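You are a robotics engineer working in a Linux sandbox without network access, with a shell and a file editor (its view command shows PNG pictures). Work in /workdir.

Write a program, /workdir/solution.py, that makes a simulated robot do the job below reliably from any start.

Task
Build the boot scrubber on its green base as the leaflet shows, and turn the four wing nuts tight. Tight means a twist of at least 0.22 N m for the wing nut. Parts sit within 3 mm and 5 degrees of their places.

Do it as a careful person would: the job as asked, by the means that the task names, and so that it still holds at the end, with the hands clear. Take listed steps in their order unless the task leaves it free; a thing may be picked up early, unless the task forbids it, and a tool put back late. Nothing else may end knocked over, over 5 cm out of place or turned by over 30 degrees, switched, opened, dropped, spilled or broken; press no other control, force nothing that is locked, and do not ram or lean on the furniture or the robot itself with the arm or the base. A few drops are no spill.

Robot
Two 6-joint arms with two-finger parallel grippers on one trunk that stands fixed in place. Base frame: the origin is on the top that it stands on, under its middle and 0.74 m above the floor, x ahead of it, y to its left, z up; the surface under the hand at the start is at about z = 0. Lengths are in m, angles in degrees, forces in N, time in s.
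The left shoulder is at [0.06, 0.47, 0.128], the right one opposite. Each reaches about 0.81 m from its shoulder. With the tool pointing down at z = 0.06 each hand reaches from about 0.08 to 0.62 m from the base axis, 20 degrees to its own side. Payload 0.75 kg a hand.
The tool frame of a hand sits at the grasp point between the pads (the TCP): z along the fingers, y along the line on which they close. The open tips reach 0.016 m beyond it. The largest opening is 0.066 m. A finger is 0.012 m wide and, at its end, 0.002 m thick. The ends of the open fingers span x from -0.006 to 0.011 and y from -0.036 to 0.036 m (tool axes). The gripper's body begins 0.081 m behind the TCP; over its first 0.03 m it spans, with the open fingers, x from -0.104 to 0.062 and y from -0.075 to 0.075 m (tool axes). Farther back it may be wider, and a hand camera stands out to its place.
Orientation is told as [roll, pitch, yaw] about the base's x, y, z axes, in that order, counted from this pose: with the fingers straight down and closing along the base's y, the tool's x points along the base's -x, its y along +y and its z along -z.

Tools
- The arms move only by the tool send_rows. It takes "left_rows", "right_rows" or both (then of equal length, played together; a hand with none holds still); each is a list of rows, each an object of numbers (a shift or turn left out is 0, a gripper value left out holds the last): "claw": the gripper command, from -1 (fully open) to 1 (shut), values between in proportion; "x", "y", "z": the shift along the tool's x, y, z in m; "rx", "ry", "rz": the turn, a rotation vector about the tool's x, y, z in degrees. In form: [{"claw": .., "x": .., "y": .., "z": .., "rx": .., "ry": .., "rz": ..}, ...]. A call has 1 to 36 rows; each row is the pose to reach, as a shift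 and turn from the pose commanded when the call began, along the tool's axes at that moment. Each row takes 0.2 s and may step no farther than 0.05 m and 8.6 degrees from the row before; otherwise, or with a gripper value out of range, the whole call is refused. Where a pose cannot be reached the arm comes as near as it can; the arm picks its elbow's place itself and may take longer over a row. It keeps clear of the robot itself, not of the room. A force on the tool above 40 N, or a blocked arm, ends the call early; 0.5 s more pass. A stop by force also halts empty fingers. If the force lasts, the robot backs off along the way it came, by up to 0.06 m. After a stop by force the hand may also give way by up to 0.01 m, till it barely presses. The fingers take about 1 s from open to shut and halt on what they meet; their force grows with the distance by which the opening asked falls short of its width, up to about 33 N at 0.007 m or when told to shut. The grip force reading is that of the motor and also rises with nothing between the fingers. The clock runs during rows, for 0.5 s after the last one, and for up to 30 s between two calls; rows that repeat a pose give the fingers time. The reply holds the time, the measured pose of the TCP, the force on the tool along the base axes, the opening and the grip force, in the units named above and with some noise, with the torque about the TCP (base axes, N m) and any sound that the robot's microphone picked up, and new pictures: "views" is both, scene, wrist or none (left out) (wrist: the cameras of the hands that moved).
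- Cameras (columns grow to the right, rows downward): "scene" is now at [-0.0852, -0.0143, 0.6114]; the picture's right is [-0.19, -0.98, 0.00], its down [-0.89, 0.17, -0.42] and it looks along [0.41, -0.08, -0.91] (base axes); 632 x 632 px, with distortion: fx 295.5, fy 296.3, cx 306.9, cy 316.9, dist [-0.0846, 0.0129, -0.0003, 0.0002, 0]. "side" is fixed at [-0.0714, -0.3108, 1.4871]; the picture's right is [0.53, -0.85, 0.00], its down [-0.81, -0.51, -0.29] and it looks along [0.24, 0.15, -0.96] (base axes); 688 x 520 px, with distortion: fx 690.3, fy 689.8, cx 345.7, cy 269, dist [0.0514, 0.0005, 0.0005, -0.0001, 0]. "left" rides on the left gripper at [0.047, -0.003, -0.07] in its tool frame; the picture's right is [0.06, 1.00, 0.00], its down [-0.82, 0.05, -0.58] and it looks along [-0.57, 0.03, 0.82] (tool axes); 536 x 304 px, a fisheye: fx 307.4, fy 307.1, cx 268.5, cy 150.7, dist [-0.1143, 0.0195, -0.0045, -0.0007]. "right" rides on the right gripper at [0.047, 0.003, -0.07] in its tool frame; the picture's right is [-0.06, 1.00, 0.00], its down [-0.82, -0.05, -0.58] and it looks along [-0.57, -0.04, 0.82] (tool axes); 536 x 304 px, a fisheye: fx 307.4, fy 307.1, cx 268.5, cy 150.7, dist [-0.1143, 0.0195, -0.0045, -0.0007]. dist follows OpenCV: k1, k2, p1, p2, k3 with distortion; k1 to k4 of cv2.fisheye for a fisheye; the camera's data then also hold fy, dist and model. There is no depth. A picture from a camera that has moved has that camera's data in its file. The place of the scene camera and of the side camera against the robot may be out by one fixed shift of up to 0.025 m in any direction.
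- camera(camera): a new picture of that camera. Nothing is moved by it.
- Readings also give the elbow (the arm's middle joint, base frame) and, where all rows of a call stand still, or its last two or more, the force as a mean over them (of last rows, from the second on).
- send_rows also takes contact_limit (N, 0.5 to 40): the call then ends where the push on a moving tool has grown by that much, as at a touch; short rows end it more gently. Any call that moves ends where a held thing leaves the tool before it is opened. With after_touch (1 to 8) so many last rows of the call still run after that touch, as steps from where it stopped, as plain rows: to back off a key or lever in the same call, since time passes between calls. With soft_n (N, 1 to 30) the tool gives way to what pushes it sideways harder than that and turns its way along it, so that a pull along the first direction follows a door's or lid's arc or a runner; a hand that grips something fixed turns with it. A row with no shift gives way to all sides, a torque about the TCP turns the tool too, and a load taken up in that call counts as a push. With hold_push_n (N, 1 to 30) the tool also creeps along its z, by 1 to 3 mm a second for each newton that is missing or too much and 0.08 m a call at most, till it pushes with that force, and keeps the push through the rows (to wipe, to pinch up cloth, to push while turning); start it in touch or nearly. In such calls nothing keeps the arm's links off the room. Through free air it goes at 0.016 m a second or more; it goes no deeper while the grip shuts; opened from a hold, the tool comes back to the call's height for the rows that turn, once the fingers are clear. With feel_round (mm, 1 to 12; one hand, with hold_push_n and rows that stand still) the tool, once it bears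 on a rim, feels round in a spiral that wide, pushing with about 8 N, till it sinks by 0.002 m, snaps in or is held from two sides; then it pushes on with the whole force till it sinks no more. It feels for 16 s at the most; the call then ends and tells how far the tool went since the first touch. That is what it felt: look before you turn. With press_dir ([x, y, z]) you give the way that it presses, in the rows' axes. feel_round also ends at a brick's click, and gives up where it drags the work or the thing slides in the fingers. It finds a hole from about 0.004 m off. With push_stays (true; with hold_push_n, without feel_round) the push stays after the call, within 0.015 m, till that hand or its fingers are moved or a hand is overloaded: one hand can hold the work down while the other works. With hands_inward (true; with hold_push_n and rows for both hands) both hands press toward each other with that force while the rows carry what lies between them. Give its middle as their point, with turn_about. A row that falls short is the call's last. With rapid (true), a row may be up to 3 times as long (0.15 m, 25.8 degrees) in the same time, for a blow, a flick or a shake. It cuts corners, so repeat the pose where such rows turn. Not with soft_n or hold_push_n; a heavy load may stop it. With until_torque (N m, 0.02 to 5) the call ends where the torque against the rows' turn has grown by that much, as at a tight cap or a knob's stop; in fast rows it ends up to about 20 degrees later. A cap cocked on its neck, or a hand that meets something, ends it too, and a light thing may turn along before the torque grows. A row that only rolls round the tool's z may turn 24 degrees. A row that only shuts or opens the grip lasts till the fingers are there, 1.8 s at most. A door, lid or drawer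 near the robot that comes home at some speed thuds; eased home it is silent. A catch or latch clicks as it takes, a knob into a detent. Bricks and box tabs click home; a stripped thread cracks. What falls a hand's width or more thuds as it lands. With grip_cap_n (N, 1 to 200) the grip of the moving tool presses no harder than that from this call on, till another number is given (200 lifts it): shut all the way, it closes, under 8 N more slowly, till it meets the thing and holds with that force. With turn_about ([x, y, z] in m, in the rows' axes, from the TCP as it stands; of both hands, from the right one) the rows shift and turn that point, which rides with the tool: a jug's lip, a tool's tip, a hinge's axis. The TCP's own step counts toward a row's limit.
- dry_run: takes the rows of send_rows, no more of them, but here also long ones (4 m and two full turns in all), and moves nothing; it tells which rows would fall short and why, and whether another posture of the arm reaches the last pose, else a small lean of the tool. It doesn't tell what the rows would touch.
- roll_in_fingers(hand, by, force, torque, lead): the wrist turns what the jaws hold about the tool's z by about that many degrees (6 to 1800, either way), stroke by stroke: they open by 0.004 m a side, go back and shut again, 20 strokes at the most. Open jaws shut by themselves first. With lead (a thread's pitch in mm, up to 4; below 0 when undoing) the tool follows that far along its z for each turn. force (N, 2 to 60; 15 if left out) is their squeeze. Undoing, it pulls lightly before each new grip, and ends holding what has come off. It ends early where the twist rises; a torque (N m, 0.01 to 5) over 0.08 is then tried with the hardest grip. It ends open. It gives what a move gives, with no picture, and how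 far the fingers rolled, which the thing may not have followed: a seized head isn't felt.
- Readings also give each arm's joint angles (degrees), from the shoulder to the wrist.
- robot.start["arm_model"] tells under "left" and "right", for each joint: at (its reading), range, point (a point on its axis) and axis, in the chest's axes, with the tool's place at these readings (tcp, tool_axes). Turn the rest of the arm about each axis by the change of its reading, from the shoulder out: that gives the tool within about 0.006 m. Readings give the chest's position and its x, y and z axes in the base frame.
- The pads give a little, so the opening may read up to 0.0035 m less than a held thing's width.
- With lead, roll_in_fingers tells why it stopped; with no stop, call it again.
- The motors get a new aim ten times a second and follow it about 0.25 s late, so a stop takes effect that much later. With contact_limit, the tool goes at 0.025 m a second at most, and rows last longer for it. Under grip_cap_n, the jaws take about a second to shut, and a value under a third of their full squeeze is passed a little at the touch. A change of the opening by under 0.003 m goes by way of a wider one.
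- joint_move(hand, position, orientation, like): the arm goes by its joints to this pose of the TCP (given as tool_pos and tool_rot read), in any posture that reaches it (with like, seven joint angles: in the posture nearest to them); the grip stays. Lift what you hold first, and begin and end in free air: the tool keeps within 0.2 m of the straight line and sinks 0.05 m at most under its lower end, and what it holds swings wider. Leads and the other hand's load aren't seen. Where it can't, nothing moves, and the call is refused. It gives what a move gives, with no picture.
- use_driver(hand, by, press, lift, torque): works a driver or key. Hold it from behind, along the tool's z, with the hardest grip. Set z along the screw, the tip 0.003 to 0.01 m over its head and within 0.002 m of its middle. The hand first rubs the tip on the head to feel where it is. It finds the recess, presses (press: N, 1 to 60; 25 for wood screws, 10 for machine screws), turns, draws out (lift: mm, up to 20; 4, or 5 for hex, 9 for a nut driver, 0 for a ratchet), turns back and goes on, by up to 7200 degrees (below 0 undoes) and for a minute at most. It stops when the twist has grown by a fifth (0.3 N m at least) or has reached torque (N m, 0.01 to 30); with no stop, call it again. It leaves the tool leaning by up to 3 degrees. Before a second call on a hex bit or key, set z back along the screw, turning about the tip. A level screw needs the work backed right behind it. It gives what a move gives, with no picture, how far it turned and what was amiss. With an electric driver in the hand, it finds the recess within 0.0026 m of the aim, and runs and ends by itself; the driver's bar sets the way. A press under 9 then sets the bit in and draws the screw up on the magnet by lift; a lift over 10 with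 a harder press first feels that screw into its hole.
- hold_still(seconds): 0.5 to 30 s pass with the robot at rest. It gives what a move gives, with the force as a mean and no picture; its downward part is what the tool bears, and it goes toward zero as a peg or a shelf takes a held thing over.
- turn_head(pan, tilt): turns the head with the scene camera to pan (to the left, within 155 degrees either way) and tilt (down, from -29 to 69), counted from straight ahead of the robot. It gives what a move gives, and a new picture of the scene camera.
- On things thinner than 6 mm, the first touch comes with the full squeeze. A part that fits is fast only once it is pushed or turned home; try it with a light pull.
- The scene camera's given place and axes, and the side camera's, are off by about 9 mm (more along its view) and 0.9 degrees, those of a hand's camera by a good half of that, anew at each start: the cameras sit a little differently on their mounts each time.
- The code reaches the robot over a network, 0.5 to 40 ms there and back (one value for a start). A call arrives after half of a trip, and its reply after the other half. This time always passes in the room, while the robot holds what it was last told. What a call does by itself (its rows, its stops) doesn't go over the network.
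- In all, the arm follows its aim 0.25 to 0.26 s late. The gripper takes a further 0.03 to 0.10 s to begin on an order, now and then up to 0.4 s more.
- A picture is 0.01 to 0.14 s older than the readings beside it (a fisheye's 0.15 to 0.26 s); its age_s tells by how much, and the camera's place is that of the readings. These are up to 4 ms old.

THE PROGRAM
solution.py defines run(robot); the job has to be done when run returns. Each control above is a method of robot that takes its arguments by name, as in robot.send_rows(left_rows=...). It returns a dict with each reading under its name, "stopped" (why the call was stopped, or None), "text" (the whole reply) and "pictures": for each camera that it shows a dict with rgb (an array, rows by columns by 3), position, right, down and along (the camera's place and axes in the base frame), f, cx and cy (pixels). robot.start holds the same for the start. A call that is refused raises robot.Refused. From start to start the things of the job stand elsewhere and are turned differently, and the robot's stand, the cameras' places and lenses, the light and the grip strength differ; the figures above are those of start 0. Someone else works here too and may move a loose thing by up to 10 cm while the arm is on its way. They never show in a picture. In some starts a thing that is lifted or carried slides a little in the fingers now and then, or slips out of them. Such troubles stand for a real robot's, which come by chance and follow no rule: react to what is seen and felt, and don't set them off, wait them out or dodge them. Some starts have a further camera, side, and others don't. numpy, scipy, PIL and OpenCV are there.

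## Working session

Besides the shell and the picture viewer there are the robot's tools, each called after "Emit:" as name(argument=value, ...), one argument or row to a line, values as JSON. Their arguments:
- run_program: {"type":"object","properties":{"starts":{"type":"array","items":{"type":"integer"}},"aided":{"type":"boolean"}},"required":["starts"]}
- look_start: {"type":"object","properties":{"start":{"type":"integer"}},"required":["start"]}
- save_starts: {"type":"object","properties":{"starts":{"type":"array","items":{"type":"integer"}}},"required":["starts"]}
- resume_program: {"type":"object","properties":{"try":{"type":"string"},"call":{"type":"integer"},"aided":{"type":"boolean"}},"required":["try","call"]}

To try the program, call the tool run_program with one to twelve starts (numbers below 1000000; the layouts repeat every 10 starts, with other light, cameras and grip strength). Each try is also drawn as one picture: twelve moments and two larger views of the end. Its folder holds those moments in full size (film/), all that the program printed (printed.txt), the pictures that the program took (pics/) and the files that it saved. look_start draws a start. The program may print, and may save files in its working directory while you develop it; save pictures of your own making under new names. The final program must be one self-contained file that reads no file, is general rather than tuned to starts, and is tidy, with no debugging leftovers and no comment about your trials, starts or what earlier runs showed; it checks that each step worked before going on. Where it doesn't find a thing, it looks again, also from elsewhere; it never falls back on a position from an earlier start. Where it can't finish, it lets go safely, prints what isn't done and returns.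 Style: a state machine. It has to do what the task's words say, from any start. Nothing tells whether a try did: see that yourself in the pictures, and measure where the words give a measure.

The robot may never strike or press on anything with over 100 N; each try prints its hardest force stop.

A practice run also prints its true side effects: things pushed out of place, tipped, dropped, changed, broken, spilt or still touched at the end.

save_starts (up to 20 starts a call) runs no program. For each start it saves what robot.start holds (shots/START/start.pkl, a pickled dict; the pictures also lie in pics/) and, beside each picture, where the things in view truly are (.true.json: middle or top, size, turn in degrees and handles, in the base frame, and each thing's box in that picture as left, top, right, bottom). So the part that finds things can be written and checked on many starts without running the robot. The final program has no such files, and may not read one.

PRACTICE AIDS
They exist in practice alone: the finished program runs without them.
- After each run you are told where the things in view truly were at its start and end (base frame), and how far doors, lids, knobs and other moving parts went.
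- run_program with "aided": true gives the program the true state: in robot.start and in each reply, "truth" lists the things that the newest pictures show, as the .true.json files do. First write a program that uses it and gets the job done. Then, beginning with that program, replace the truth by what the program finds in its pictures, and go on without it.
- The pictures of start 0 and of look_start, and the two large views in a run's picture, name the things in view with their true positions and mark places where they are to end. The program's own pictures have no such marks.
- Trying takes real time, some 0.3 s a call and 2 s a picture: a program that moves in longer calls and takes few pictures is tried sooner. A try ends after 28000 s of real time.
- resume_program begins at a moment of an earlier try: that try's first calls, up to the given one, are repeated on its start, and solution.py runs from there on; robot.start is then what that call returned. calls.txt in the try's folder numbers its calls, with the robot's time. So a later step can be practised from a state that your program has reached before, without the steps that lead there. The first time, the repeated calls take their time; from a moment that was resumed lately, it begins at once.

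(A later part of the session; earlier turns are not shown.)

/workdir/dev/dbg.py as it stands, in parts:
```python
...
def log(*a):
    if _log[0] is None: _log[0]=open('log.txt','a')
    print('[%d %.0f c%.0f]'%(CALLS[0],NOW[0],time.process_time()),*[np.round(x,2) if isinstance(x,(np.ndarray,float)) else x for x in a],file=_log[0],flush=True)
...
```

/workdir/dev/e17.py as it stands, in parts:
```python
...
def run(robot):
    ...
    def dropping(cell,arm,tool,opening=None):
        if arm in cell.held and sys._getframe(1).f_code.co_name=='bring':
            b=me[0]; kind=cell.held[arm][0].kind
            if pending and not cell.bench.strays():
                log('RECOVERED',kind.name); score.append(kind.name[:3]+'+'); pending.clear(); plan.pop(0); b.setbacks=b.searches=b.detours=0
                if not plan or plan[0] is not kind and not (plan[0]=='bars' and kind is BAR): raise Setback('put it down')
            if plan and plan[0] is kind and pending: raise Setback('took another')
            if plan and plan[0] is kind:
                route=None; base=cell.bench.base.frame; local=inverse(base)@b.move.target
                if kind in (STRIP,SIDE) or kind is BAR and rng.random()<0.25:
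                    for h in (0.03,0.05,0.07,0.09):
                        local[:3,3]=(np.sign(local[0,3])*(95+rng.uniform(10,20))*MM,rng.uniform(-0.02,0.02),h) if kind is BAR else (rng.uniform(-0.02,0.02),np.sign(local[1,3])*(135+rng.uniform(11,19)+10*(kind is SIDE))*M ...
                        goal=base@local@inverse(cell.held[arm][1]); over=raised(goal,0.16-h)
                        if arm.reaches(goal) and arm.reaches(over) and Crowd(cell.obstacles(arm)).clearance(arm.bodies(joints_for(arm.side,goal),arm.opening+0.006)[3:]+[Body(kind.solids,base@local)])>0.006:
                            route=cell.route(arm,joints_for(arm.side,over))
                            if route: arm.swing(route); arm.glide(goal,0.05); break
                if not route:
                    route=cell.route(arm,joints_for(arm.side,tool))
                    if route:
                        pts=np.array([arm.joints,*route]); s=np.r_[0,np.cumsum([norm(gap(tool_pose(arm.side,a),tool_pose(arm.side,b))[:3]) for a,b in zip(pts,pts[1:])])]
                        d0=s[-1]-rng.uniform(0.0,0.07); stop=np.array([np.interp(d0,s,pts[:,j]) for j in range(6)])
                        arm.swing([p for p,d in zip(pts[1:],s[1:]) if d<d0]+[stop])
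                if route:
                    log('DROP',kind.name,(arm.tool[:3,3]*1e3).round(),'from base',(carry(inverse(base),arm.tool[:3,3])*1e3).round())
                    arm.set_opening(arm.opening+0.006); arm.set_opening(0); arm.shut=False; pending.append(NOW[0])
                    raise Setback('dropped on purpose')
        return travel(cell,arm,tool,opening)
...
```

Emit:
run_program(
  starts=[1020,1021,1022,1023,1024,1025,1026,1027,1028,1029,1032,1035],
  aided=true,
)

```text
start 1020: the program ran to its end; ended at 1784 s after 714 calls; force stops 0; side effects: none; picture: runs/032_start1020/film.png
truly, at the start (base frame, m): black sole brush middle [0.486, -0.126, 0.023], turned 177.0 degrees; red sole brush middle [0.396, 0.086, 0.023], turned -38.0 degrees; red sole brush middle [0.234, 0.274, 0.023], turned -96.0 degrees; black sole brush middle [0.109, 0.128, 0.023], turned -109.0 degrees; scraper bar middle [0.256, 0.362, 0.016], turned 6.0 degrees; yellow side brush middle [0.295, -0.352, 0.02], turned -97.0 degrees; cover strip middle [0.222, -0.554, 0.018], turned -90.0 degrees; scraper bar middle [0.512, 0.106, 0.016], turned -90.0 degrees; yellow side brush middle [0.292, -0.454, 0.02], turned -85.0 degrees; cover strip middle [0.221, -0.612, 0.018], turned -90.0 degrees; spacer tube middle [0.577, -0.102, 0.018], turned -14.0 degrees; spacer tube middle [0.473, -0.248, 0.018], turned -33.0 degrees; spacer tube middle [0.394, -0.606, 0.018], turned 157.0 degrees; spacer tube middle [0.416, -0.373, 0.018], turned -97.0 degrees; wing nut middle [0.275, -0.673, 0.01], turned 61.0 degrees; wing nut middle [0.44, -0.165, 0.01], turned 98.0 degrees
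truly, at the end (base frame, m): black sole brush middle [0.315, -0.081, 0.032], turned 90.0 degrees; red sole brush middle [0.315, -0.172, 0.032], turned -90.0 degrees; red sole brush middle [0.316, -0.127, 0.032], turned 90.0 degrees; black sole brush middle [0.316, -0.219, 0.032], turned 90.0 degrees; scraper bar middle [0.247, -0.149, 0.041], turned -90.0 degrees; yellow side brush middle [0.295, -0.352, 0.02], turned -97.0 degrees; cover strip middle [0.222, -0.554, 0.018], turned -90.0 degrees; scraper bar middle [0.383, -0.149, 0.041], turned 90.0 degrees; yellow side brush middle [0.292, -0.454, 0.02], turned -85.0 degrees; cover strip middle [0.221, -0.612, 0.018], turned -90.0 degrees; spacer tube middle [0.577, -0.102, 0.018], turned -14.0 degrees; spacer tube middle [0.383, -0.261, 0.047], turned -84.0 degrees; spacer tube middle [0.12, -0.201, 0.018], turned -136.0 degrees; spacer tube middle [0.416, -0.373, 0.018], turned -97.0 degrees; wing nut middle [0.275, -0.673, 0.01], turned 61.0 degrees; wing nut middle [0.44, -0.165, 0.01], turned 98.0 degrees
t 1784 calls 714
scr+ scr+ spa+ spa-

start 1021: the program ran to its end; ended at 1761 s after 668 calls; force stops 0; side effects: none; picture: runs/032_start1021/film.png
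truly, at the start (base frame, m): black sole brush middle [0.148, 0.286, 0.023], turned 95.0 degrees; red sole brush middle [0.165, 0.352, 0.023], turned -83.0 degrees; red sole brush middle [0.531, 0.387, 0.023], turned -26.0 degrees; black sole brush middle [0.3, 0.488, 0.023], turned 154.0 degrees; scraper bar middle [0.394, 0.448, 0.016], turned -92.0 degrees; yellow side brush middle [0.211, -0.095, 0.02], turned -83.0 degrees; cover strip middle [0.281, -0.276, 0.018], turned -94.0 degrees; scraper bar middle [0.446, 0.361, 0.016], turned -90.0 degrees; yellow side brush middle [0.178, -0.196, 0.02], turned -87.0 degrees; cover strip middle [0.277, -0.334, 0.018], turned -94.0 degrees; spacer tube middle [0.53, 0.131, 0.018], turned -151.0 degrees; spacer tube middle [0.393, -0.042, 0.018], turned 160.0 degrees; spacer tube middle [0.444, -0.162, 0.018], turned -4.0 degrees; spacer tube middle [0.433, -0.435, 0.018], turned 7.0 degrees; wing nut middle [0.405, 0.2, 0.01], turned 149.0 degrees; wing nut middle [0.442, 0.072, 0.01], turned -124.0 degrees
truly, at the end (base frame, m): black sole brush middle [0.265, 0.17, 0.032], turned 90.0 degrees; red sole brush middle [0.265, 0.076, 0.032], turned -90.0 degrees; red sole brush middle [0.265, 0.123, 0.032], turned -90.0 degrees; black sole brush middle [0.265, 0.03, 0.032], turned 90.0 degrees; scraper bar middle [0.333, 0.1, 0.041], turned 90.0 degrees; yellow side brush middle [0.211, -0.096, 0.02], turned -84.0 degrees; cover strip middle [0.441, -0.325, 0.004], turned -159.0 degrees; scraper bar middle [0.197, 0.1, 0.041], turned -90.0 degrees; yellow side brush middle [0.178, -0.196, 0.02], turned -87.0 degrees; cover strip middle [0.12, -0.325, 0.004], turned -135.0 degrees; spacer tube middle [0.716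, 0.186, 0.01], turned 85.0 degrees; spacer tube middle [0.197, -0.012, 0.047], turned -146.0 degrees; spacer tube middle [0.08, 0.227, 0.018], turned 1.0 degrees; spacer tube middle [0.484, -0.317, 0.01], turned -6.0 degrees; wing nut middle [0.144, 0.327, 0.008], turned 77.0 degrees; wing nut middle [0.442, 0.072, 0.01], turned -124.0 degrees
t 1761 calls 668
cov+ spa+ spa+ spa+ spa+ win+

start 1022: the program ran to its end; ended at 1932 s after 728 calls; force stops 0; side effects: none; picture: runs/032_start1022/film.png
truly, at the start (base frame, m): black sole brush middle [0.303, 0.144, 0.023], turned -98.0 degrees; red sole brush middle [0.293, 0.226, 0.023], turned -108.0 degrees; red sole brush middle [0.301, 0.322, 0.023], turned 85.0 degrees; black sole brush middle [0.688, 0.127, 0.023], turned -32.0 degrees; scraper bar middle [0.409, 0.429, 0.016], turned 160.0 degrees; yellow side brush middle [0.278, -0.247, 0.02], turned -100.0 degrees; cover strip middle [0.284, -0.45, 0.018], turned -84.0 degrees; scraper bar middle [0.476, 0.212, 0.016], turned -73.0 degrees; yellow side brush middle [0.305, -0.344, 0.02], turned -90.0 degrees; cover strip middle [0.29, -0.508, 0.018], turned -84.0 degrees; spacer tube middle [0.513, -0.173, 0.018], turned 136.0 degrees; spacer tube middle [0.423, -0.311, 0.018], turned 72.0 degrees; spacer tube middle [0.389, -0.57, 0.018], turned 145.0 degrees; spacer tube middle [0.471, -0.42, 0.018], turned -47.0 degrees; wing nut middle [0.476, -0.349, 0.01], turned -19.0 degrees; wing nut middle [0.42, -0.472, 0.01], turned 36.0 degrees
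truly, at the end (base frame, m): black sole brush middle [0.315, 0.019, 0.032], turned -90.0 degrees; red sole brush middle [0.316, -0.073, 0.032], turned -90.0 degrees; red sole brush middle [0.316, -0.027, 0.032], turned 90.0 degrees; black sole brush middle [0.316, -0.119, 0.032], turned -90.0 degrees; scraper bar middle [0.384, -0.051, 0.041], turned 90.0 degrees; yellow side brush middle [0.273, -0.251, 0.02], turned -96.0 degrees; cover strip middle [0.31, -0.207, 0.004], turned -96.0 degrees; scraper bar middle [0.248, -0.049, 0.041], turned -90.0 degrees; yellow side brush middle [0.305, -0.344, 0.02], turned -90.0 degrees; cover strip middle [0.29, -0.508, 0.018], turned -84.0 degrees; spacer tube middle [0.509, -0.138, 0.01], turned 95.0 degrees; spacer tube middle [0.408, -0.252, 0.018], turned 97.0 degrees; spacer tube middle [0.389, -0.57, 0.018], turned 145.0 degrees; spacer tube middle [0.471, -0.42, 0.018], turned -47.0 degrees; wing nut middle [0.476, -0.349, 0.01], turned -19.0 degrees; wing nut middle [0.42, -0.472, 0.01], turned 36.0 degrees
t 1932 calls 728
scr+ scr+ spa-

start 1023: the program ran to its end; ended at 1717 s after 628 calls; force stops 0; side effects: none; picture: runs/032_start1023/film.png
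truly, at the start (base frame, m): black sole brush middle [0.261, 0.346, 0.023], turned -88.0 degrees; red sole brush middle [0.553, 0.172, 0.023], turned 53.0 degrees; red sole brush middle [0.284, 0.593, 0.023], turned 51.0 degrees; black sole brush middle [0.268, 0.452, 0.023], turned -72.0 degrees; scraper bar middle [0.427, 0.481, 0.016], turned -93.0 degrees; yellow side brush middle [0.333, -0.06, 0.02], turned -90.0 degrees; cover strip middle [0.184, -0.235, 0.018], turned -79.0 degrees; scraper bar middle [0.572, 0.393, 0.016], turned -128.0 degrees; yellow side brush middle [0.31, -0.15, 0.02], turned -87.0 degrees; cover strip middle [0.196, -0.292, 0.018], turned -79.0 degrees; spacer tube middle [0.506, 0.023, 0.018], turned -90.0 degrees; spacer tube middle [0.513, -0.163, 0.018], turned -108.0 degrees; spacer tube middle [0.368, -0.269, 0.018], turned 147.0 degrees; spacer tube middle [0.385, -0.337, 0.018], turned 119.0 degrees; wing nut middle [0.505, -0.069, 0.01], turned 110.0 degrees; wing nut middle [0.382, -0.215, 0.01], turned 0.0 degrees
truly, at the end (base frame, m): black sole brush middle [0.315, 0.219, 0.032], turned -90.0 degrees; red sole brush middle [0.315, 0.126, 0.032], turned 90.0 degrees; red sole brush middle [0.316, 0.173, 0.032], turned 90.0 degrees; black sole brush middle [0.315, 0.081, 0.032], turned -90.0 degrees; scraper bar middle [0.361, 0.35, 0.016], turned -179.0 degrees; yellow side brush middle [0.323, 0.412, 0.02], turned 91.0 degrees; cover strip middle [0.185, -0.235, 0.018], turned -79.0 degrees; scraper bar middle [0.511, 0.189, 0.013], turned 102.0 degrees; yellow side brush middle [0.31, -0.15, 0.02], turned -87.0 degrees; cover strip middle [0.144, 0.199, 0.004], turned -158.0 degrees; spacer tube middle [0.506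, 0.023, 0.018], turned -90.0 degrees; spacer tube middle [0.513, -0.163, 0.018], turned -108.0 degrees; spacer tube middle [0.368, -0.269, 0.018], turned 147.0 degrees; spacer tube middle [0.385, -0.337, 0.018], turned 119.0 degrees; wing nut middle [0.505, -0.069, 0.01], turned 110.0 degrees; wing nut middle [0.382, -0.215, 0.01], turned 0.0 degrees
t 1716 calls 628
cov+ scr- cov+ sid+

start 1024: the program ran to its end; ended at 1707 s after 579 calls; force stops 0; side effects: none; picture: runs/032_start1024/film.png
truly, at the start (base frame, m): black sole brush middle [0.104, 0.138, 0.023], turned 119.0 degrees; red sole brush middle [0.225, 0.322, 0.023], turned -89.0 degrees; red sole brush middle [0.272, 0.457, 0.023], turned 84.0 degrees; black sole brush middle [0.279, 0.392, 0.023], turned -92.0 degrees; scraper bar middle [0.434, 0.372, 0.016], turned -85.0 degrees; yellow side brush middle [0.265, -0.132, 0.02], turned -90.0 degrees; cover strip middle [0.335, -0.323, 0.018], turned -91.0 degrees; scraper bar middle [0.619, 0.281, 0.016], turned 135.0 degrees; yellow side brush middle [0.271, -0.233, 0.02], turned -103.0 degrees; cover strip middle [0.334, -0.381, 0.018], turned -91.0 degrees; spacer tube middle [0.471, 0.144, 0.018], turned 128.0 degrees; spacer tube middle [0.578, 0.055, 0.018], turned 95.0 degrees; spacer tube middle [0.494, -0.173, 0.018], turned 62.0 degrees; spacer tube middle [0.48, -0.354, 0.018], turned -64.0 degrees; wing nut middle [0.576, 0.134, 0.01], turned 7.0 degrees; wing nut middle [0.465, -0.007, 0.01], turned 90.0 degrees
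truly, at the end (base frame, m): black sole brush middle [0.315, 0.12, 0.032], turned -90.0 degrees; red sole brush middle [0.315, 0.073, 0.032], turned -90.0 degrees; red sole brush middle [0.315, 0.027, 0.032], turned 90.0 degrees; black sole brush middle [0.316, -0.019, 0.032], turned -90.0 degrees; scraper bar middle [0.248, 0.05, 0.041], turned -90.0 degrees; yellow side brush middle [0.265, -0.132, 0.02], turned -90.0 degrees; cover strip middle [0.16, -0.322, 0.004], turned -89.0 degrees; scraper bar middle [0.252, 0.252, 0.016], turned 159.0 degrees; yellow side brush middle [0.271, -0.233, 0.02], turned -103.0 degrees; cover strip middle [0.327, -0.095, 0.014], turned 88.0 degrees; spacer tube middle [0.532, 0.144, 0.01], turned 98.0 degrees; spacer tube middle [0.578, 0.055, 0.018], turned 95.0 degrees; spacer tube middle [0.494, -0.173, 0.018], turned 62.0 degrees; spacer tube middle [0.48, -0.354, 0.018], turned -64.0 degrees; wing nut middle [0.576, 0.134, 0.01], turned 7.0 degrees; wing nut middle [0.477, -0.008, 0.01], turned 85.0 degrees
t 1708 calls 579
cov+ scr+ scr+ scr-

start 1025: the program ran to its end; ended at 1754 s after 687 calls; force stops 0; side effects: none; picture: runs/032_start1025/film.png
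truly, at the start (base frame, m): black sole brush middle [0.151, 0.228, 0.023], turned -98.0 degrees; red sole brush middle [0.247, 0.297, 0.023], turned 97.0 degrees; red sole brush middle [0.348, 0.502, 0.023], turned -42.0 degrees; black sole brush middle [0.222, 0.379, 0.023], turned -75.0 degrees; scraper bar middle [0.458, 0.348, 0.016], turned -93.0 degrees; yellow side brush middle [0.299, -0.148, 0.02], turned -92.0 degrees; cover strip middle [0.176, -0.249, 0.018], turned -73.0 degrees; scraper bar middle [0.55, 0.357, 0.016], turned 79.0 degrees; yellow side brush middle [0.387, -0.252, 0.02], turned -86.0 degrees; cover strip middle [0.192, -0.305, 0.018], turned -73.0 degrees; spacer tube middle [0.481, 0.067, 0.018], turned -49.0 degrees; spacer tube middle [0.586, 0.081, 0.018], turned -92.0 degrees; spacer tube middle [0.504, -0.082, 0.018], turned -160.0 degrees; spacer tube middle [0.531, 0.022, 0.018], turned 39.0 degrees; wing nut middle [0.463, -0.076, 0.01], turned -92.0 degrees; wing nut middle [0.47, 0.122, 0.01], turned 93.0 degrees
truly, at the end (base frame, m): black sole brush middle [0.316, 0.12, 0.032], turned -90.0 degrees; red sole brush middle [0.315, 0.073, 0.032], turned 90.0 degrees; red sole brush middle [0.315, 0.028, 0.032], turned -90.0 degrees; black sole brush middle [0.315, -0.019, 0.032], turned -90.0 degrees; scraper bar middle [0.247, 0.05, 0.041], turned -90.0 degrees; yellow side brush middle [0.298, -0.149, 0.02], turned -92.0 degrees; cover strip middle [0.176, -0.249, 0.018], turned -73.0 degrees; scraper bar middle [0.384, 0.05, 0.041], turned 90.0 degrees; yellow side brush middle [0.387, -0.252, 0.02], turned -86.0 degrees; cover strip middle [0.077, -0.103, 0.004], turned -23.0 degrees; spacer tube middle [0.595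, 0.189, 0.01], turned 61.0 degrees; spacer tube middle [0.586, 0.081, 0.018], turned -92.0 degrees; spacer tube middle [0.255, -0.404, 0.018], turned 120.0 degrees; spacer tube middle [0.531, 0.022, 0.018], turned 39.0 degrees; wing nut middle [0.463, -0.076, 0.01], turned -92.0 degrees; wing nut middle [0.383, 0.162, 0.122], turned -91.0 degrees
t 1754 calls 687
cov+ spa+ spa- win+

start 1026: the program ran to its end; ended at 1681 s after 642 calls; force stops 0; side effects: none; picture: runs/032_start1026/film.png
truly, at the start (base frame, m): black sole brush middle [0.37, 0.341, 0.023], turned 83.0 degrees; red sole brush middle [0.381, 0.41, 0.023], turned -92.0 degrees; red sole brush middle [0.242, 0.615, 0.023], turned -123.0 degrees; black sole brush middle [0.394, 0.492, 0.023], turned -101.0 degrees; scraper bar middle [0.618, 0.249, 0.016], turned 1.0 degrees; yellow side brush middle [0.299, -0.05, 0.02], turned -85.0 degrees; cover strip middle [0.302, -0.229, 0.018], turned -88.0 degrees; scraper bar middle [0.571, 0.447, 0.016], turned 105.0 degrees; yellow side brush middle [0.34, -0.139, 0.02], turned -91.0 degrees; cover strip middle [0.304, -0.287, 0.018], turned -88.0 degrees; spacer tube middle [0.519, -0.141, 0.018], turned -98.0 degrees; spacer tube middle [0.421, -0.236, 0.018], turned 126.0 degrees; spacer tube middle [0.456, -0.028, 0.018], turned -111.0 degrees; spacer tube middle [0.451, -0.319, 0.018], turned -135.0 degrees; wing nut middle [0.375, -0.366, 0.01], turned -128.0 degrees; wing nut middle [0.489, -0.244, 0.01], turned -45.0 degrees
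truly, at the end (base frame, m): black sole brush middle [0.315, 0.22, 0.032], turned 90.0 degrees; red sole brush middle [0.315, 0.127, 0.032], turned -90.0 degrees; red sole brush middle [0.315, 0.173, 0.032], turned -90.0 degrees; black sole brush middle [0.315, 0.081, 0.032], turned -90.0 degrees; scraper bar middle [0.247, 0.151, 0.041], turned -90.0 degrees; yellow side brush middle [0.299, -0.055, 0.02], turned -87.0 degrees; cover strip middle [0.22, 0.376, 0.004], turned 112.0 degrees; scraper bar middle [0.383, 0.15, 0.041], turned 90.0 degrees; yellow side brush middle [0.34, -0.139, 0.02], turned -91.0 degrees; cover strip middle [0.306, -0.007, 0.004], turned -89.0 degrees; spacer tube middle [0.519, -0.141, 0.018], turned -98.0 degrees; spacer tube middle [0.119, 0.174, 0.018], turned -26.0 degrees; spacer tube middle [0.382, 0.262, 0.047], turned -94.0 degrees; spacer tube middle [0.451, -0.319, 0.018], turned -135.0 degrees; wing nut middle [0.375, -0.366, 0.01], turned -128.0 degrees; wing nut middle [0.489, -0.244, 0.01], turned -45.0 degrees
t 1681 calls 642
cov- spa+ spa+ spa+ spa+

start 1027: the program ran to its end; ended at 1889 s after 708 calls; force stops 0; side effects: none; picture: runs/032_start1027/film.png
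truly, at the start (base frame, m): black sole brush middle [0.443, 0.384, 0.023], turned 177.0 degrees; red sole brush middle [0.563, 0.312, 0.023], turned 169.0 degrees; red sole brush middle [0.322, 0.497, 0.023], turned -97.0 degrees; black sole brush middle [0.307, 0.317, 0.023], turned -84.0 degrees; scraper bar middle [0.221, 0.598, 0.016], turned 18.0 degrees; yellow side brush middle [0.32, -0.085, 0.02], turned -92.0 degrees; cover strip middle [0.28, -0.302, 0.018], turned -114.0 degrees; scraper bar middle [0.493, 0.456, 0.016], turned 91.0 degrees; yellow side brush middle [0.263, -0.181, 0.02], turned -97.0 degrees; cover strip middle [0.256, -0.354, 0.018], turned -114.0 degrees; spacer tube middle [0.472, -0.1, 0.018], turned -44.0 degrees; spacer tube middle [0.415, -0.313, 0.018], turned 75.0 degrees; spacer tube middle [0.566, 0.12, 0.018], turned 169.0 degrees; spacer tube middle [0.477, -0.371, 0.018], turned 164.0 degrees; wing nut middle [0.489, 0.174, 0.01], turned -100.0 degrees; wing nut middle [0.389, -0.177, 0.01], turned 146.0 degrees
truly, at the end (base frame, m): black sole brush middle [0.316, 0.169, 0.032], turned -90.0 degrees; red sole brush middle [0.316, 0.077, 0.032], turned -90.0 degrees; red sole brush middle [0.315, 0.123, 0.032], turned -90.0 degrees; black sole brush middle [0.315, 0.031, 0.032], turned -90.0 degrees; scraper bar middle [0.383, 0.099, 0.041], turned 90.0 degrees; yellow side brush middle [0.32, -0.086, 0.02], turned -92.0 degrees; cover strip middle [0.095, -0.099, 0.004], turned 0.0 degrees; scraper bar middle [0.247, 0.1, 0.041], turned -90.0 degrees; yellow side brush middle [0.263, -0.181, 0.02], turned -97.0 degrees; cover strip middle [0.298, -0.049, 0.014], turned -115.0 degrees; spacer tube middle [0.295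, 0.375, 0.018], turned 66.0 degrees; spacer tube middle [0.327, 0.175, 0.064], turned 9.0 degrees; spacer tube middle [0.566, 0.12, 0.018], turned 169.0 degrees; spacer tube middle [0.477, -0.371, 0.018], turned 164.0 degrees; wing nut middle [0.489, 0.174, 0.01], turned -100.0 degrees; wing nut middle [0.389, -0.177, 0.01], turned 146.0 degrees
t 1889 calls 708
cov- spa+ spa+ spa+ spa+

start 1028: the program ran to its end; ended at 1846 s after 657 calls; force stops 0; side effects: none; picture: runs/032_start1028/film.png
truly, at the start (base frame, m): black sole brush middle [0.238, 0.037, 0.023], turned -74.0 degrees; red sole brush middle [0.422, 0.221, 0.023], turned 1.0 degrees; red sole brush middle [0.101, 0.263, 0.023], turned 133.0 degrees; black sole brush middle [0.289, 0.186, 0.023], turned -91.0 degrees; scraper bar middle [0.489, 0.11, 0.016], turned -100.0 degrees; yellow side brush middle [0.264, -0.351, 0.02], turned -81.0 degrees; cover strip middle [0.305, -0.526, 0.018], turned -90.0 degrees; scraper bar middle [0.583, 0.052, 0.016], turned -99.0 degrees; yellow side brush middle [0.31, -0.453, 0.02], turned -95.0 degrees; cover strip middle [0.305, -0.584, 0.018], turned -90.0 degrees; spacer tube middle [0.454, -0.49, 0.018], turned -96.0 degrees; spacer tube middle [0.473, -0.353, 0.018], turned -6.0 degrees; spacer tube middle [0.423, -0.322, 0.018], turned -29.0 degrees; spacer tube middle [0.169, -0.577, 0.018], turned 129.0 degrees; wing nut middle [0.439, -0.444, 0.01], turned 176.0 degrees; wing nut middle [0.526, -0.114, 0.01], turned 38.0 degrees
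truly, at the end (base frame, m): 
t 1846 calls 657
scr+ scr- cov+ win-

start 1029: the program ran to its end; ended at 1901 s after 734 calls; force stops 0; side effects: none; picture: runs/032_start1029/film.png
truly, at the start (base frame, m): black sole brush middle [0.333, 0.247, 0.023], turned -94.0 degrees; red sole brush middle [0.246, 0.317, 0.023], turned -88.0 degrees; red sole brush middle [0.282, 0.503, 0.023], turned 53.0 degrees; black sole brush middle [0.316, 0.406, 0.023], turned 94.0 degrees; scraper bar middle [0.46, 0.376, 0.016], turned -90.0 degrees; yellow side brush middle [0.341, -0.141, 0.02], turned 92.0 degrees; cover strip middle [0.301, -0.323, 0.018], turned -90.0 degrees; scraper bar middle [0.598, 0.319, 0.016], turned -98.0 degrees; yellow side brush middle [0.275, -0.241, 0.02], turned 82.0 degrees; cover strip middle [0.301, -0.381, 0.018], turned -90.0 degrees; spacer tube middle [0.588, 0.06, 0.018], turned 65.0 degrees; spacer tube middle [0.463, -0.069, 0.018], turned -168.0 degrees; spacer tube middle [0.257, -0.447, 0.018], turned 78.0 degrees; spacer tube middle [0.468, 0.015, 0.018], turned 57.0 degrees; wing nut middle [0.492, 0.108, 0.01], turned 45.0 degrees; wing nut middle [0.5, 0.059, 0.01], turned 168.0 degrees
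truly, at the end (base frame, m): black sole brush middle [0.316, 0.118, 0.032], turned -90.0 degrees; red sole brush middle [0.315, 0.074, 0.032], turned -90.0 degrees; red sole brush middle [0.316, 0.027, 0.032], turned 90.0 degrees; black sole brush middle [0.315, -0.02, 0.032], turned 90.0 degrees; scraper bar middle [0.247, 0.05, 0.041], turned -90.0 degrees; yellow side brush middle [0.341, -0.148, 0.02], turned 92.0 degrees; cover strip middle [0.301, -0.323, 0.018], turned -90.0 degrees; scraper bar middle [0.383, 0.05, 0.041], turned 90.0 degrees; yellow side brush middle [0.275, -0.241, 0.02], turned 82.0 degrees; cover strip middle [0.121, 0.077, 0.004], turned 0.0 degrees; spacer tube middle [0.588, 0.06, 0.018], turned 65.0 degrees; spacer tube middle [0.079, -0.177, 0.018], turned -173.0 degrees; spacer tube middle [0.159, -0.351, 0.018], turned 125.0 degrees; spacer tube middle [0.381, 0.253, 0.01], turned -179.0 degrees; wing nut middle [0.492, 0.108, 0.01], turned 45.0 degrees; wing nut middle [0.5, 0.059, 0.01], turned 168.0 degrees
t 1901 calls 734
scr+ scr+ spa- cov+

start 1032: the program ran to its end; ended at 1920 s after 722 calls; force stops 0; side effects: none; picture: runs/032_start1032/film.png
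truly, at the start (base frame, m): black sole brush middle [0.303, 0.144, 0.023], turned -98.0 degrees; red sole brush middle [0.293, 0.226, 0.023], turned -108.0 degrees; red sole brush middle [0.301, 0.322, 0.023], turned 85.0 degrees; black sole brush middle [0.688, 0.127, 0.023], turned -32.0 degrees; scraper bar middle [0.409, 0.429, 0.016], turned 160.0 degrees; yellow side brush middle [0.278, -0.247, 0.02], turned -100.0 degrees; cover strip middle [0.284, -0.45, 0.018], turned -84.0 degrees; scraper bar middle [0.476, 0.212, 0.016], turned -73.0 degrees; yellow side brush middle [0.305, -0.344, 0.02], turned -90.0 degrees; cover strip middle [0.29, -0.508, 0.018], turned -84.0 degrees; spacer tube middle [0.513, -0.173, 0.018], turned 136.0 degrees; spacer tube middle [0.423, -0.311, 0.018], turned 72.0 degrees; spacer tube middle [0.389, -0.57, 0.018], turned 145.0 degrees; spacer tube middle [0.471, -0.42, 0.018], turned -47.0 degrees; wing nut middle [0.476, -0.349, 0.01], turned -19.0 degrees; wing nut middle [0.42, -0.472, 0.01], turned 36.0 degrees
truly, at the end (base frame, m): black sole brush middle [0.316, 0.02, 0.032], turned -90.0 degrees; red sole brush middle [0.315, -0.072, 0.032], turned -90.0 degrees; red sole brush middle [0.316, -0.027, 0.032], turned 90.0 degrees; black sole brush middle [0.316, -0.119, 0.032], turned 90.0 degrees; scraper bar middle [0.383, -0.049, 0.041], turned 90.0 degrees; yellow side brush middle [0.296, -0.26, 0.02], turned -98.0 degrees; cover strip middle [0.284, -0.45, 0.018], turned -84.0 degrees; scraper bar middle [0.248, -0.05, 0.041], turned -90.0 degrees; yellow side brush middle [0.305, -0.344, 0.02], turned -90.0 degrees; cover strip middle [0.29, -0.508, 0.018], turned -84.0 degrees; spacer tube middle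 [0.08, 0.003, 0.01], turned 73.0 degrees; spacer tube middle [0.503, -0.318, 0.01], turned 40.0 degrees; spacer tube middle [0.466, -0.401, 0.018], turned 165.0 degrees; spacer tube middle [0.425, -0.351, 0.018], turned -23.0 degrees; wing nut middle [0.488, -0.349, 0.01], turned -83.0 degrees; wing nut middle [0.42, -0.472, 0.01], turned 36.0 degrees
t 1920 calls 722
scr+ scr+ spa+

start 1035: the program ran to its end; ended at 1669 s after 666 calls; force stops 0; side effects: none; picture: runs/032_start1035/film.png
truly, at the start (base frame, m): black sole brush middle [0.151, 0.228, 0.023], turned -98.0 degrees; red sole brush middle [0.247, 0.297, 0.023], turned 97.0 degrees; red sole brush middle [0.348, 0.502, 0.023], turned -42.0 degrees; black sole brush middle [0.222, 0.379, 0.023], turned -75.0 degrees; scraper bar middle [0.458, 0.348, 0.016], turned -93.0 degrees; yellow side brush middle [0.299, -0.148, 0.02], turned -92.0 degrees; cover strip middle [0.176, -0.249, 0.018], turned -73.0 degrees; scraper bar middle [0.55, 0.357, 0.016], turned 79.0 degrees; yellow side brush middle [0.387, -0.252, 0.02], turned -86.0 degrees; cover strip middle [0.192, -0.305, 0.018], turned -73.0 degrees; spacer tube middle [0.481, 0.067, 0.018], turned -49.0 degrees; spacer tube middle [0.586, 0.081, 0.018], turned -92.0 degrees; spacer tube middle [0.504, -0.082, 0.018], turned -160.0 degrees; spacer tube middle [0.531, 0.022, 0.018], turned 39.0 degrees; wing nut middle [0.463, -0.076, 0.01], turned -92.0 degrees; wing nut middle [0.47, 0.122, 0.01], turned 93.0 degrees
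truly, at the end (base frame, m): 
t 1669 calls 666
cov- spa+ spa+ spa+ spa+
```

```bash
cd /workdir; cat > dev/hl.sh <<'E'
#!/bin/bash
# hl.sh run from to : condensed harness log
awk -v a=$2 -v b=$3 '{n=substr($1,2)+0; if(n>=a&&n<=b) print}' runs/$1/log.txt | grep -E "DROP|RECOVERED|GIVE UP|TRACE|SHOVE|SQUEEZE|SETBACK|== (grasp|slide|search|lay_down|inspect)|pinpoint False|still_there False|!!" | grep -v "dropped on purpose" | sed -E 's/ c[0-9]+\]/]/; s/  +/ /g; s/array//g; s/Setback//; s/ seat None/ -/' | cut -c1-${W:-130}
E
chmod +x dev/hl.sh; for s in 1026 1027 1035; do echo "--- $s"; a=$(grep -m1 DROP runs/032_start$s/log.txt | sed -E 's/\[([0-9]+).*/\1/'); b=$(grep -m1 "GIVE UP" runs/032_start$s/log.txt | sed -E 's/\[([0-9]+).*/\1/'); dev/hl.sh 032_start$s $a $b; done
```

```text
--- 1026
[214 466] DROP cover strip [305. 3. 92.] from base [ -12. -147. 89.]
[234 527] TRACE cover strip True 4 [308. -7. -0.] up [-0. -0. 1.]
[239 551] SHOVE None
[239 551] SQUEEZE None
[239 551] SHOVE None
[239 551] == inspect right cover strip seat 0 tilt 16 at [ 313. -232. 0.] 3 to [317. 38.]
[241 565] == grasp right cover strip seat 0 tilt 16 at [ 302. -229. 15.] 2 to [317. 38.]
[251 583] SETBACK bring ('took another') 
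[251 583] == lay_down
[263 615] SHOVE None
[263 615] SQUEEZE None
[263 615] SHOVE None
[263 615] == inspect right cover strip seat 0 tilt 16 at [ 139. -252. 0.] 66 to [316. 38.]
[265 627] == grasp right cover strip seat 0 tilt 16 at [ 140. -249. -0.] 67 to [316. 38.]
[272 641] SETBACK bring ('took another') 
[272 641] == lay_down
[287 682] SHOVE None
[287 682] SQUEEZE None
[287 682] SHOVE None
[287 682] == inspect left cover strip seat 1 tilt 16 at [ 79. -152. 0.] 90 to [316. 262.]
[290 703] pinpoint False [ 79. -152. 0.] 90.0
[292 706] == grasp left cover strip seat 1 tilt 16 at [ 80. -152. -1.] 90 to [316. 262.]
[299 718] SETBACK bring ('took another') 
[300 719] == lay_down
[315 762] SHOVE None
[315 762] SQUEEZE None
[315 762] SHOVE None
[315 762] == inspect left cover strip seat 1 tilt 0 at [119. 72. 0.] 90 to [316. 262.]
[318 781] == grasp left cover strip seat 1 tilt 0 at [121. 74. -1.] 90 to [316. 262.]
[327 797] SETBACK bring ('took another') 
[328 798] == lay_down
[342 838] SHOVE None
[342 838] SQUEEZE None
[342 838] SHOVE None
[342 838] == inspect left cover strip seat 1 tilt 0 at [119. 252. 0.] 111 to [316. 262.]
[344 850] == grasp left cover strip seat 1 tilt 0 at [120. 251. -0.] 113 to [316. 262.]
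[351 863] SETBACK bring ('took another') 
[351 863] == lay_down
[357 882] GIVE UP
--- 1027
[219 472] DROP cover strip [306. -43. 67.] from base [ -14. -147. 65.]
[240 534] TRACE cover strip True 4 [305. -41. 12.] up [ 0.03 -0.46 0.89]
[245 557] SHOVE None
[245 557] SQUEEZE None
[245 557] SHOVE None
[245 557] == inspect right cover strip seat 0 tilt 0 at [ 291. -304. 0.] 156 to [320. -8.]
[247 570] == grasp right cover strip seat 0 tilt 0 at [ 282. -301. 14.] 156 to [320. -8.]
[256 586] SETBACK bring ('took another') 
[256 586] == lay_down
[267 615] SHOVE None
[267 615] SQUEEZE None
[267 615] SHOVE None
[267 615] == inspect right cover strip seat 0 tilt 0 at [ 99. -296. 0.] 21 to [320. -8.]
[269 629] == grasp right cover strip seat 0 tilt 0 at [ 101. -298. -1.] 22 to [320. -8.]
[276 643] SETBACK bring ('took another') 
[276 643] == lay_down
[291 686] SHOVE None
[291 686] SQUEEZE None
[291 686] SHOVE None
[291 686] == inspect right cover strip seat 0 tilt 0 at [ 79. -196. 0.] 90 to [320. -8.]
[293 699] == grasp right cover strip seat 0 tilt 0 at [ 80. -200. -0.] 90 to [320. -8.]
[299 710] SETBACK grasp ('the fingers did not close on the cover strip') 
[311 744] SHOVE None
[311 744] SQUEEZE None
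[311 744] SHOVE None
[311 744] == inspect right cover strip seat 0 tilt 8 at [ 80. -200. 0.] 90 to [320. -8.]
[313 758] pinpoint False [ 80.3 -199.8 0. ] 90.1
[315 764] pinpoint False [ 80.3 -199.8 0. ] 90.1
[324 799] TRACE cover strip True 3 [ -1. -240. 4.] up [ 0. -0.09 1. ]
[329 823] SHOVE None
[329 823] SQUEEZE None
[329 823] SHOVE None
[329 823] == grasp right cover strip seat 0 tilt 0 at [ -1. -240. 4.] 77 to [320. -8.]
[341 854] SETBACK bring ('took another') 
[341 854] == lay_down
[355 895] SHOVE None
[355 895] SQUEEZE None
[355 895] SHOVE None
[355 895] == inspect right cover strip seat 0 tilt 0 at [ 99. -248. 0.] 90 to [320. -8.]
[358 914] == grasp right cover strip seat 0 tilt 0 at [ 100. -253. -1.] 90 to [320. -8.]
[366 929] SETBACK bring ('took another') 
[366 929] == lay_down
[371 941] GIVE UP
--- 1035
[220 468] DROP cover strip [310. -91. 70.] from base [ -9. -147. 67.]
[241 533] TRACE cover strip True 4 [307. -96. -0.] up [0. 0. 1.]
[246 559] SHOVE None
[246 559] SQUEEZE None
[246 559] SHOVE None
[246 559] == inspect right cover strip seat 0 tilt 0 at [ 185. -250. 0.] 17 to [318. -57.]
[248 572] == grasp right cover strip seat 0 tilt 0 at [ 179. -245. 14.] 17 to [318. -57.]
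[255 586] SETBACK bring ('took another') 
[255 586] == lay_down
[267 616] SHOVE None
[267 616] SQUEEZE None
[267 616] SHOVE None
[267 616] == inspect right cover strip seat 0 tilt 0 at [ 119. -152. 0.] 69 to [318. -57.]
[270 631] == grasp right cover strip seat 0 tilt 0 at [ 121. -150. -1.] 67 to [318. -57.]
[279 646] SETBACK bring ('took another') 
[279 646] == lay_down
[294 687] SHOVE None
[294 687] SQUEEZE None
[294 687] SHOVE None
[294 687] == inspect right cover strip seat 0 tilt 0 at [ 79. -100. 0.] 69 to [318. -57.]
[297 705] == grasp right cover strip seat 0 tilt 0 at [ 80. -98. -1.] 67 to [318. -57.]
[304 718] SETBACK bring ('took another') 
[304 718] == lay_down
[318 758] SHOVE None
[318 758] SQUEEZE None
[318 758] SHOVE None
[318 758] == inspect right cover strip seat 0 tilt 0 at [ 155. -100. 14.] 90 to [318. -57.]
[321 774] == grasp right cover strip seat 0 tilt 0 at [ 162. -101. -1.] 90 to [318. -57.]
[329 788] SETBACK bring ('took another') 
[329 788] == lay_down
[343 829] SHOVE None
[343 829] SQUEEZE None
[343 829] SHOVE None
[343 829] == inspect right cover strip seat 0 tilt 0 at [ 79. -100. 0.] 69 to [318. -57.]
[346 845] == grasp right cover strip seat 0 tilt 0 at [ 79. -100. -1.] 67 to [318. -57.]
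[353 859] SETBACK bring ('took another') 
[353 859] == lay_down
[359 870] GIVE UP
```

```bash
cd /workdir; for s in 1023 1024 1028; do echo "--- $s"; grep -n "GIVE UP" runs/032_start$s/log.txt | cut -d: -f1 | while read n; do a=$(head -$n runs/032_start$s/log.txt | grep DROP | tail -1 | sed -E 's/\[([0-9]+).*/\1/'); b=$(sed -n ${n}p runs/032_start$s/log.txt | sed -E 's/\[([0-9]+).*/\1/'); dev/hl.sh 032_start$s $a $b | grep -v "SHOVE None" | head -24; done; done
```

```text
--- 1023
[312 782] DROP scraper bar [410. 162. 221.] from base [ 98. 12. 219.]
[328 834] TRACE scraper bar True 3 [493. 190. 13.] up [ 0. -1. -0.]
[333 858] == inspect left scraper bar seat 0 tilt 0 at [425. 484. 0.] 87 to [245. 151.]
[335 865] == grasp left scraper bar seat 0 tilt 0 at [424. 483. -1.] 87 to [245. 151.]
[343 882] SETBACK bring ('took another') 
[343 882] == lay_down
[358 922] == inspect left scraper bar seat 0 tilt 0 at [319. 397. 0.] 158 to [245. 151.]
[361 934] == grasp left scraper bar seat 0 tilt 0 at [321. 398. -2.] 158 to [245. 151.]
[369 952] SETBACK bring ('took another') 
[369 952] == lay_down
[383 991] == inspect left scraper bar seat 0 tilt 0 at [234. 349. 0.] -157 to [245. 151.]
[386 1000] == grasp left scraper bar seat 0 tilt 0 at [239. 349. -2.] -157 to [245. 151.]
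[393 1017] SETBACK bring ('took another') 
[393 1017] == lay_down
[407 1056] == inspect left scraper bar seat 0 tilt 0 at [439. 401. 0.] 158 to [245. 151.]
[409 1063] == grasp left scraper bar seat 0 tilt 0 at [437. 402. -1.] 158 to [245. 151.]
[417 1081] SETBACK bring ('took another') 
[417 1081] == lay_down
[424 1102] GIVE UP
--- 1024
[442 1214] DROP scraper bar [373. 75. 217.] from base [ 51. 32. 216.]
[443 1215] !! send_rows {'heard': 'thud'} []
[459 1269] TRACE scraper bar True 3 [355. 80. 50.] up [0. 0.8 0.59]
[465 1294] == grasp left scraper bar - tilt 26 at [355. 80. 50.] 89 to [140. 100.]
[468 1305] still_there False
[468 1305] SETBACK grasp ('the scraper bar has been moved') 
[483 1357] TRACE scraper bar True 3 [356. 77. 47.] up [-0.02 0.8 0.6 ]
[488 1380] == grasp left scraper bar - tilt 26 at [356. 77. 47.] 89 to [140. 100.]
[491 1392] still_there False
[491 1392] SETBACK grasp ('the scraper bar has been moved') 
[506 1445] TRACE scraper bar True 3 [356. 80. 47.] up [-0.03 0.79 0.61]
[512 1471] == grasp right scraper bar - tilt 45 at [356. 80. 47.] 89 to [140. 50.]
[515 1485] still_there False
[515 1485] SETBACK grasp ('the scraper bar has been moved') 
[532 1543] TRACE scraper bar True 3 [357. 77. 47.] up [-0.02 0.79 0.61]
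[537 1568] == grasp left scraper bar - tilt 36 at [357. 77. 47.] 89 to [140. 100.]
[540 1580] still_there False
[540 1580] SETBACK grasp ('the scraper bar has been moved') 
[556 1636] TRACE scraper bar True 3 [357. 82. 53.] up [-0.01 0.79 0.61]
[561 1660] == grasp left scraper bar - tilt 26 at [357. 82. 53.] 89 to [260. 275.]
[572 1688] == lay_down
[579 1708] GIVE UP
--- 1028
[329 818] DROP scraper bar [ 372. -123. 220.] from base [ 56. 29. 217.]
[330 819] !! send_rows {'heard': 'thud'} []
[346 870] TRACE scraper bar True 3 [ 442. -150. 14.] up [-0.12 -0.7 -0.7 ]
[352 892] == grasp left scraper bar - tilt 45 at [ 442. -150. 14.] -64 to [120. 0.]
[355 906] still_there False
[355 906] SETBACK grasp ('the scraper bar has been moved') 
[369 959] TRACE scraper bar False 3 [ 442. -150. 14.] up [-0.12 -0.7 -0.7 ]
[375 983] == search
[380 999] == search
[391 1034] TRACE scraper bar False 3 [ 316. -152. 3.] up [0. 0. 1.]
[391 1034] GIVE UP
[510 1338] DROP wing nut [282. -66. 155.] from base [-34. 86. 152.]
[511 1340] !! send_rows {'heard': 'thud'} []
[530 1400] TRACE wing nut True 4 [ 439. -113. 8.] up [-0.37 -0.93 0. ]
[535 1426] == inspect right wing nut - tilt 8 at [267. -4. 0.] 102 to [160. 0.]
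[539 1445] SQUEEZE (([ 0., -0., -3., -8., -0., 0.]), 20, ([0., 2., 6.]))
[539 1445] == grasp right wing nut - tilt 16 at [263. -10. 8.] -59 to [ 160. -100.]
[549 1468] == lay_down
[555 1488] == grasp right wing nut - tilt 0 at [ 439. -113. 8.] 145 to [140. 50.]
[559 1499] still_there False
[559 1499] SETBACK grasp ('the wing nut has been moved') 
[574 1554] TRACE wing nut True 3 [ 426. -107. 8.] up [ 0.37 -0.93 0.01]
[579 1577] == inspect right wing nut seat 1 tilt 0 at [175. -92. 0.] 85 to [248. -40.]
[583 1591] == grasp right wing nut - tilt 0 at [170. -96. 8.] -76 to [140. 0.]
[590 1610] == lay_down
[599 1649] == grasp right wing nut - tilt 8 at [ 426. -107. 8.] -90 to [240. 25.]
[604 1668] still_there False
[604 1668] SETBACK grasp ('the wing nut has been moved') 
[622 1722] TRACE wing nut True 3 [408. -74. 17.] up [-0.37 -0.93 -0.01]
[627 1742] SQUEEZE (([-2., 0., -3., -0., 0., 0.]), 20, ([ 0., -1., 6.]))
[627 1742] == grasp right wing nut - tilt 45 at [408. -74. 17.] -47 to [ 160. -100.]
[630 1758] still_there False
[630 1758] SETBACK grasp ('the wing nut has been moved') 
[647 1811] TRACE wing nut True 3 [399. -69. 40.] up [ 0.1 -0.8 -0.6]
[653 1833] == grasp right wing nut - tilt 45 at [399. -69. 40.] -67 to [220. 25.]
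```

```bash
cd /workdir; for s in 1020 1022 1025 1029; do echo "--- $s"; grep -n "GIVE UP" runs/032_start$s/log.txt | cut -d: -f1 | while read n; do a=$(head -$n runs/032_start$s/log.txt | grep DROP | tail -1 | sed -E 's/\[([0-9]+).*/\1/'); b=$(sed -n ${n}p runs/032_start$s/log.txt | sed -E 's/\[([0-9]+).*/\1/'); dev/hl.sh 032_start$s $a $b | grep -v "SHOVE None" | head -24; done; done
```

```text
--- 1020
[515 1271] DROP spacer tube [ 389. -259. 179.] from base [ 73. -110. 177.]
[529 1311] TRACE spacer tube True 2 [ 406. -257. 136.] up [-0.97 0.02 -0.25]
[532 1320] == grasp right spacer tube - tilt 36 at [ 406. -257. 136.] 13 to [140. 0.]
[541 1342] SETBACK grasp ('the fingers did not close on the spacer tube') 
[555 1386] TRACE spacer tube True 2 [ 384. -261. 30.] up [0.01 0.02 1. ]
[558 1397] == grasp right spacer tube seat 2 tilt 0 at [ 384. -261. 30.] -70 to [ 383. -261.]
[571 1424] == inspect right spacer tube seat 1 tilt 0 at [ 394. -609. 0.] 0 to [248. -36.]
[574 1430] == grasp right spacer tube seat 1 tilt 0 at [ 396. -608. -0.] 0 to [248. -36.]
[582 1444] SETBACK bring ('took another') 
[582 1444] == lay_down
[593 1477] == inspect right spacer tube seat 1 tilt 0 at [ 120. -299. 0.] 0 to [249. -36.]
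[596 1488] == grasp right spacer tube seat 1 tilt 0 at [ 120. -298. -0.] 0 to [249. -36.]
[604 1503] SETBACK bring ('took another') 
[604 1503] == lay_down
[616 1536] == inspect right spacer tube seat 1 tilt 0 at [ 120. -199. 0.] 0 to [249. -36.]
[619 1549] == grasp right spacer tube seat 1 tilt 0 at [ 120. -197. -1.] 0 to [249. -36.]
[628 1563] SETBACK bring ('took another') 
[628 1563] == lay_down
[642 1605] == inspect right spacer tube seat 1 tilt 0 at [121. -98. 0.] 0 to [249. -37.]
[645 1618] == grasp right spacer tube seat 1 tilt 0 at [119. -99. -1.] 3 to [249. -37.]
[653 1632] SETBACK bring ('took another') 
[653 1632] == lay_down
[667 1673] == inspect right spacer tube seat 1 tilt 0 at [ 121. -200. 0.] 0 to [249. -36.]
[670 1686] == grasp right spacer tube seat 1 tilt 0 at [ 120. -200. -1.] -1 to [249. -36.]
--- 1022
[498 1287] DROP spacer tube [ 387. -158. 173.] from base [ 79. -111. 171.]
[499 1288] !! send_rows {'heard': 'thud'} []
[517 1342] TRACE spacer tube True 3 [ 520. -133. 8.] up [-0.99 0.13 0.04]
[522 1365] == inspect right spacer tube seat 2 tilt 0 at [ 416. -309. 0.] 0 to [ 376. -160.]
[525 1375] == grasp right spacer tube seat 2 tilt 0 at [ 415. -310. -0.] -3 to [ 376. -160.]
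[532 1388] SETBACK bring ('took another') 
[532 1388] == lay_down
[544 1416] == inspect right spacer tube seat 2 tilt 0 at [ 401. -250. 0.] 0 to [ 376. -160.]
[546 1425] == grasp right spacer tube seat 2 tilt 0 at [ 400. -250. -1.] -3 to [ 376. -160.]
[556 1442] SETBACK bring ('took another') 
[556 1442] == lay_down
[570 1479] == inspect right spacer tube seat 2 tilt 0 at [ 421. -302. 0.] 0 to [ 376. -160.]
[573 1489] == grasp right spacer tube seat 2 tilt 0 at [ 419. -302. -0.] -2 to [ 376. -160.]
[581 1503] SETBACK bring ('took another') 
[581 1503] == lay_down
[596 1542] == inspect right spacer tube seat 2 tilt 0 at [ 404. -252. 0.] 0 to [ 376. -160.]
[598 1551] == grasp right spacer tube seat 2 tilt 0 at [ 402. -251. -0.] -3 to [ 376. -160.]
[605 1563] SETBACK bring ('took another') 
[605 1563] == lay_down
[619 1601] == inspect right spacer tube seat 2 tilt 0 at [ 423. -301. 0.] 0 to [ 376. -160.]
[622 1610] == grasp right spacer tube seat 2 tilt 0 at [ 422. -301. -1.] -5 to [ 376. -160.]
[631 1626] SETBACK bring ('took another') 
[631 1626] == lay_down
[636 1636] GIVE UP
--- 1025
[419 1043] DROP spacer tube [401. 149. 223.] from base [ 85. 94. 221.]
[420 1044] !! send_rows {'heard': 'thud'} []
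[432 1082] TRACE spacer tube True 2 [371. 101. 20.] up [-1. 0. 0.]
[435 1091] SQUEEZE None
[435 1091] == inspect right spacer tube seat 0 tilt 8 at [510. -77. 0.] 0 to [250. -58.]
[438 1106] == grasp right spacer tube seat 0 tilt 8 at [507. -75. -0.] 0 to [250. -58.]
[452 1132] SETBACK bring ('took another') 
[452 1132] == lay_down
[463 1161] SQUEEZE None
[463 1161] == inspect right spacer tube seat 2 tilt 0 at [ 439. -349. 0.] 0 to [386. -57.]
[465 1171] == grasp right spacer tube seat 2 tilt 0 at [ 442. -349. 0.] 0 to [386. -57.]
[473 1185] SETBACK bring ('took another') 
[473 1185] == lay_down
[487 1223] SQUEEZE None
[487 1223] == inspect right spacer tube seat 2 tilt 0 at [ 360. -376. 0.] 0 to [386. -57.]
[489 1234] == grasp right spacer tube seat 2 tilt 0 at [ 361. -374. 0.] 1 to [386. -57.]
[496 1246] SETBACK bring ('took another') 
[496 1246] == lay_down
[510 1283] SQUEEZE None
[510 1283] == inspect right spacer tube seat 2 tilt 0 at [ 261. -400. 0.] 0 to [386. -57.]
[512 1294] == grasp right spacer tube seat 2 tilt 0 at [ 263. -399. -0.] 0 to [386. -57.]
[519 1306] SETBACK bring ('took another') 
[519 1306] == lay_down
[533 1345] SQUEEZE None
--- 1029
[392 966] DROP spacer tube [258. 150. 180.] from base [-57. 99. 178.]
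[393 967] !! send_rows {'heard': 'thud'} []
[412 1025] TRACE spacer tube True 4 [381. 238. 11.] up [-1. -0.06 -0.08]
[417 1052] == inspect right spacer tube seat 2 tilt 0 at [ 259. -447. 0.] 0 to [384. -60.]
[419 1060] == grasp right spacer tube seat 0 tilt 8 at [ 224. -503. 0.] 0 to [248. -61.]
[426 1073] SETBACK bring ('took another') 
[426 1073] == lay_down
[437 1101] == inspect right spacer tube seat 2 tilt 0 at [475. -64. 0.] 0 to [384. -60.]
[440 1115] == grasp right spacer tube seat 2 tilt 0 at [464. -66. -0.] 0 to [384. -60.]
[447 1131] SETBACK bring ('took another') 
[447 1131] == lay_down
[461 1175] == inspect right spacer tube seat 2 tilt 0 at [ 142. -101. 0.] 0 to [384. -60.]
[464 1187] == grasp right spacer tube seat 2 tilt 0 at [ 141. -101. -1.] -1 to [384. -60.]
[475 1203] SETBACK bring ('took another') 
[475 1203] == lay_down
[489 1243] == inspect right spacer tube seat 2 tilt 0 at [ 77. -174. 0.] 0 to [384. -60.]
[492 1255] == grasp right spacer tube seat 2 tilt 0 at [ 79. -175. -1.] 0 to [384. -60.]
[500 1269] SETBACK bring ('took another') 
[500 1269] == lay_down
[514 1309] == inspect right spacer tube seat 2 tilt 0 at [ 139. -100. 0.] 0 to [383. -60.]
[517 1321] == grasp right spacer tube seat 2 tilt 0 at [140. -98. -0.] 0 to [383. -60.]
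[527 1337] SETBACK bring ('took another') 
[527 1337] == lay_down
[533 1349] GIVE UP
```

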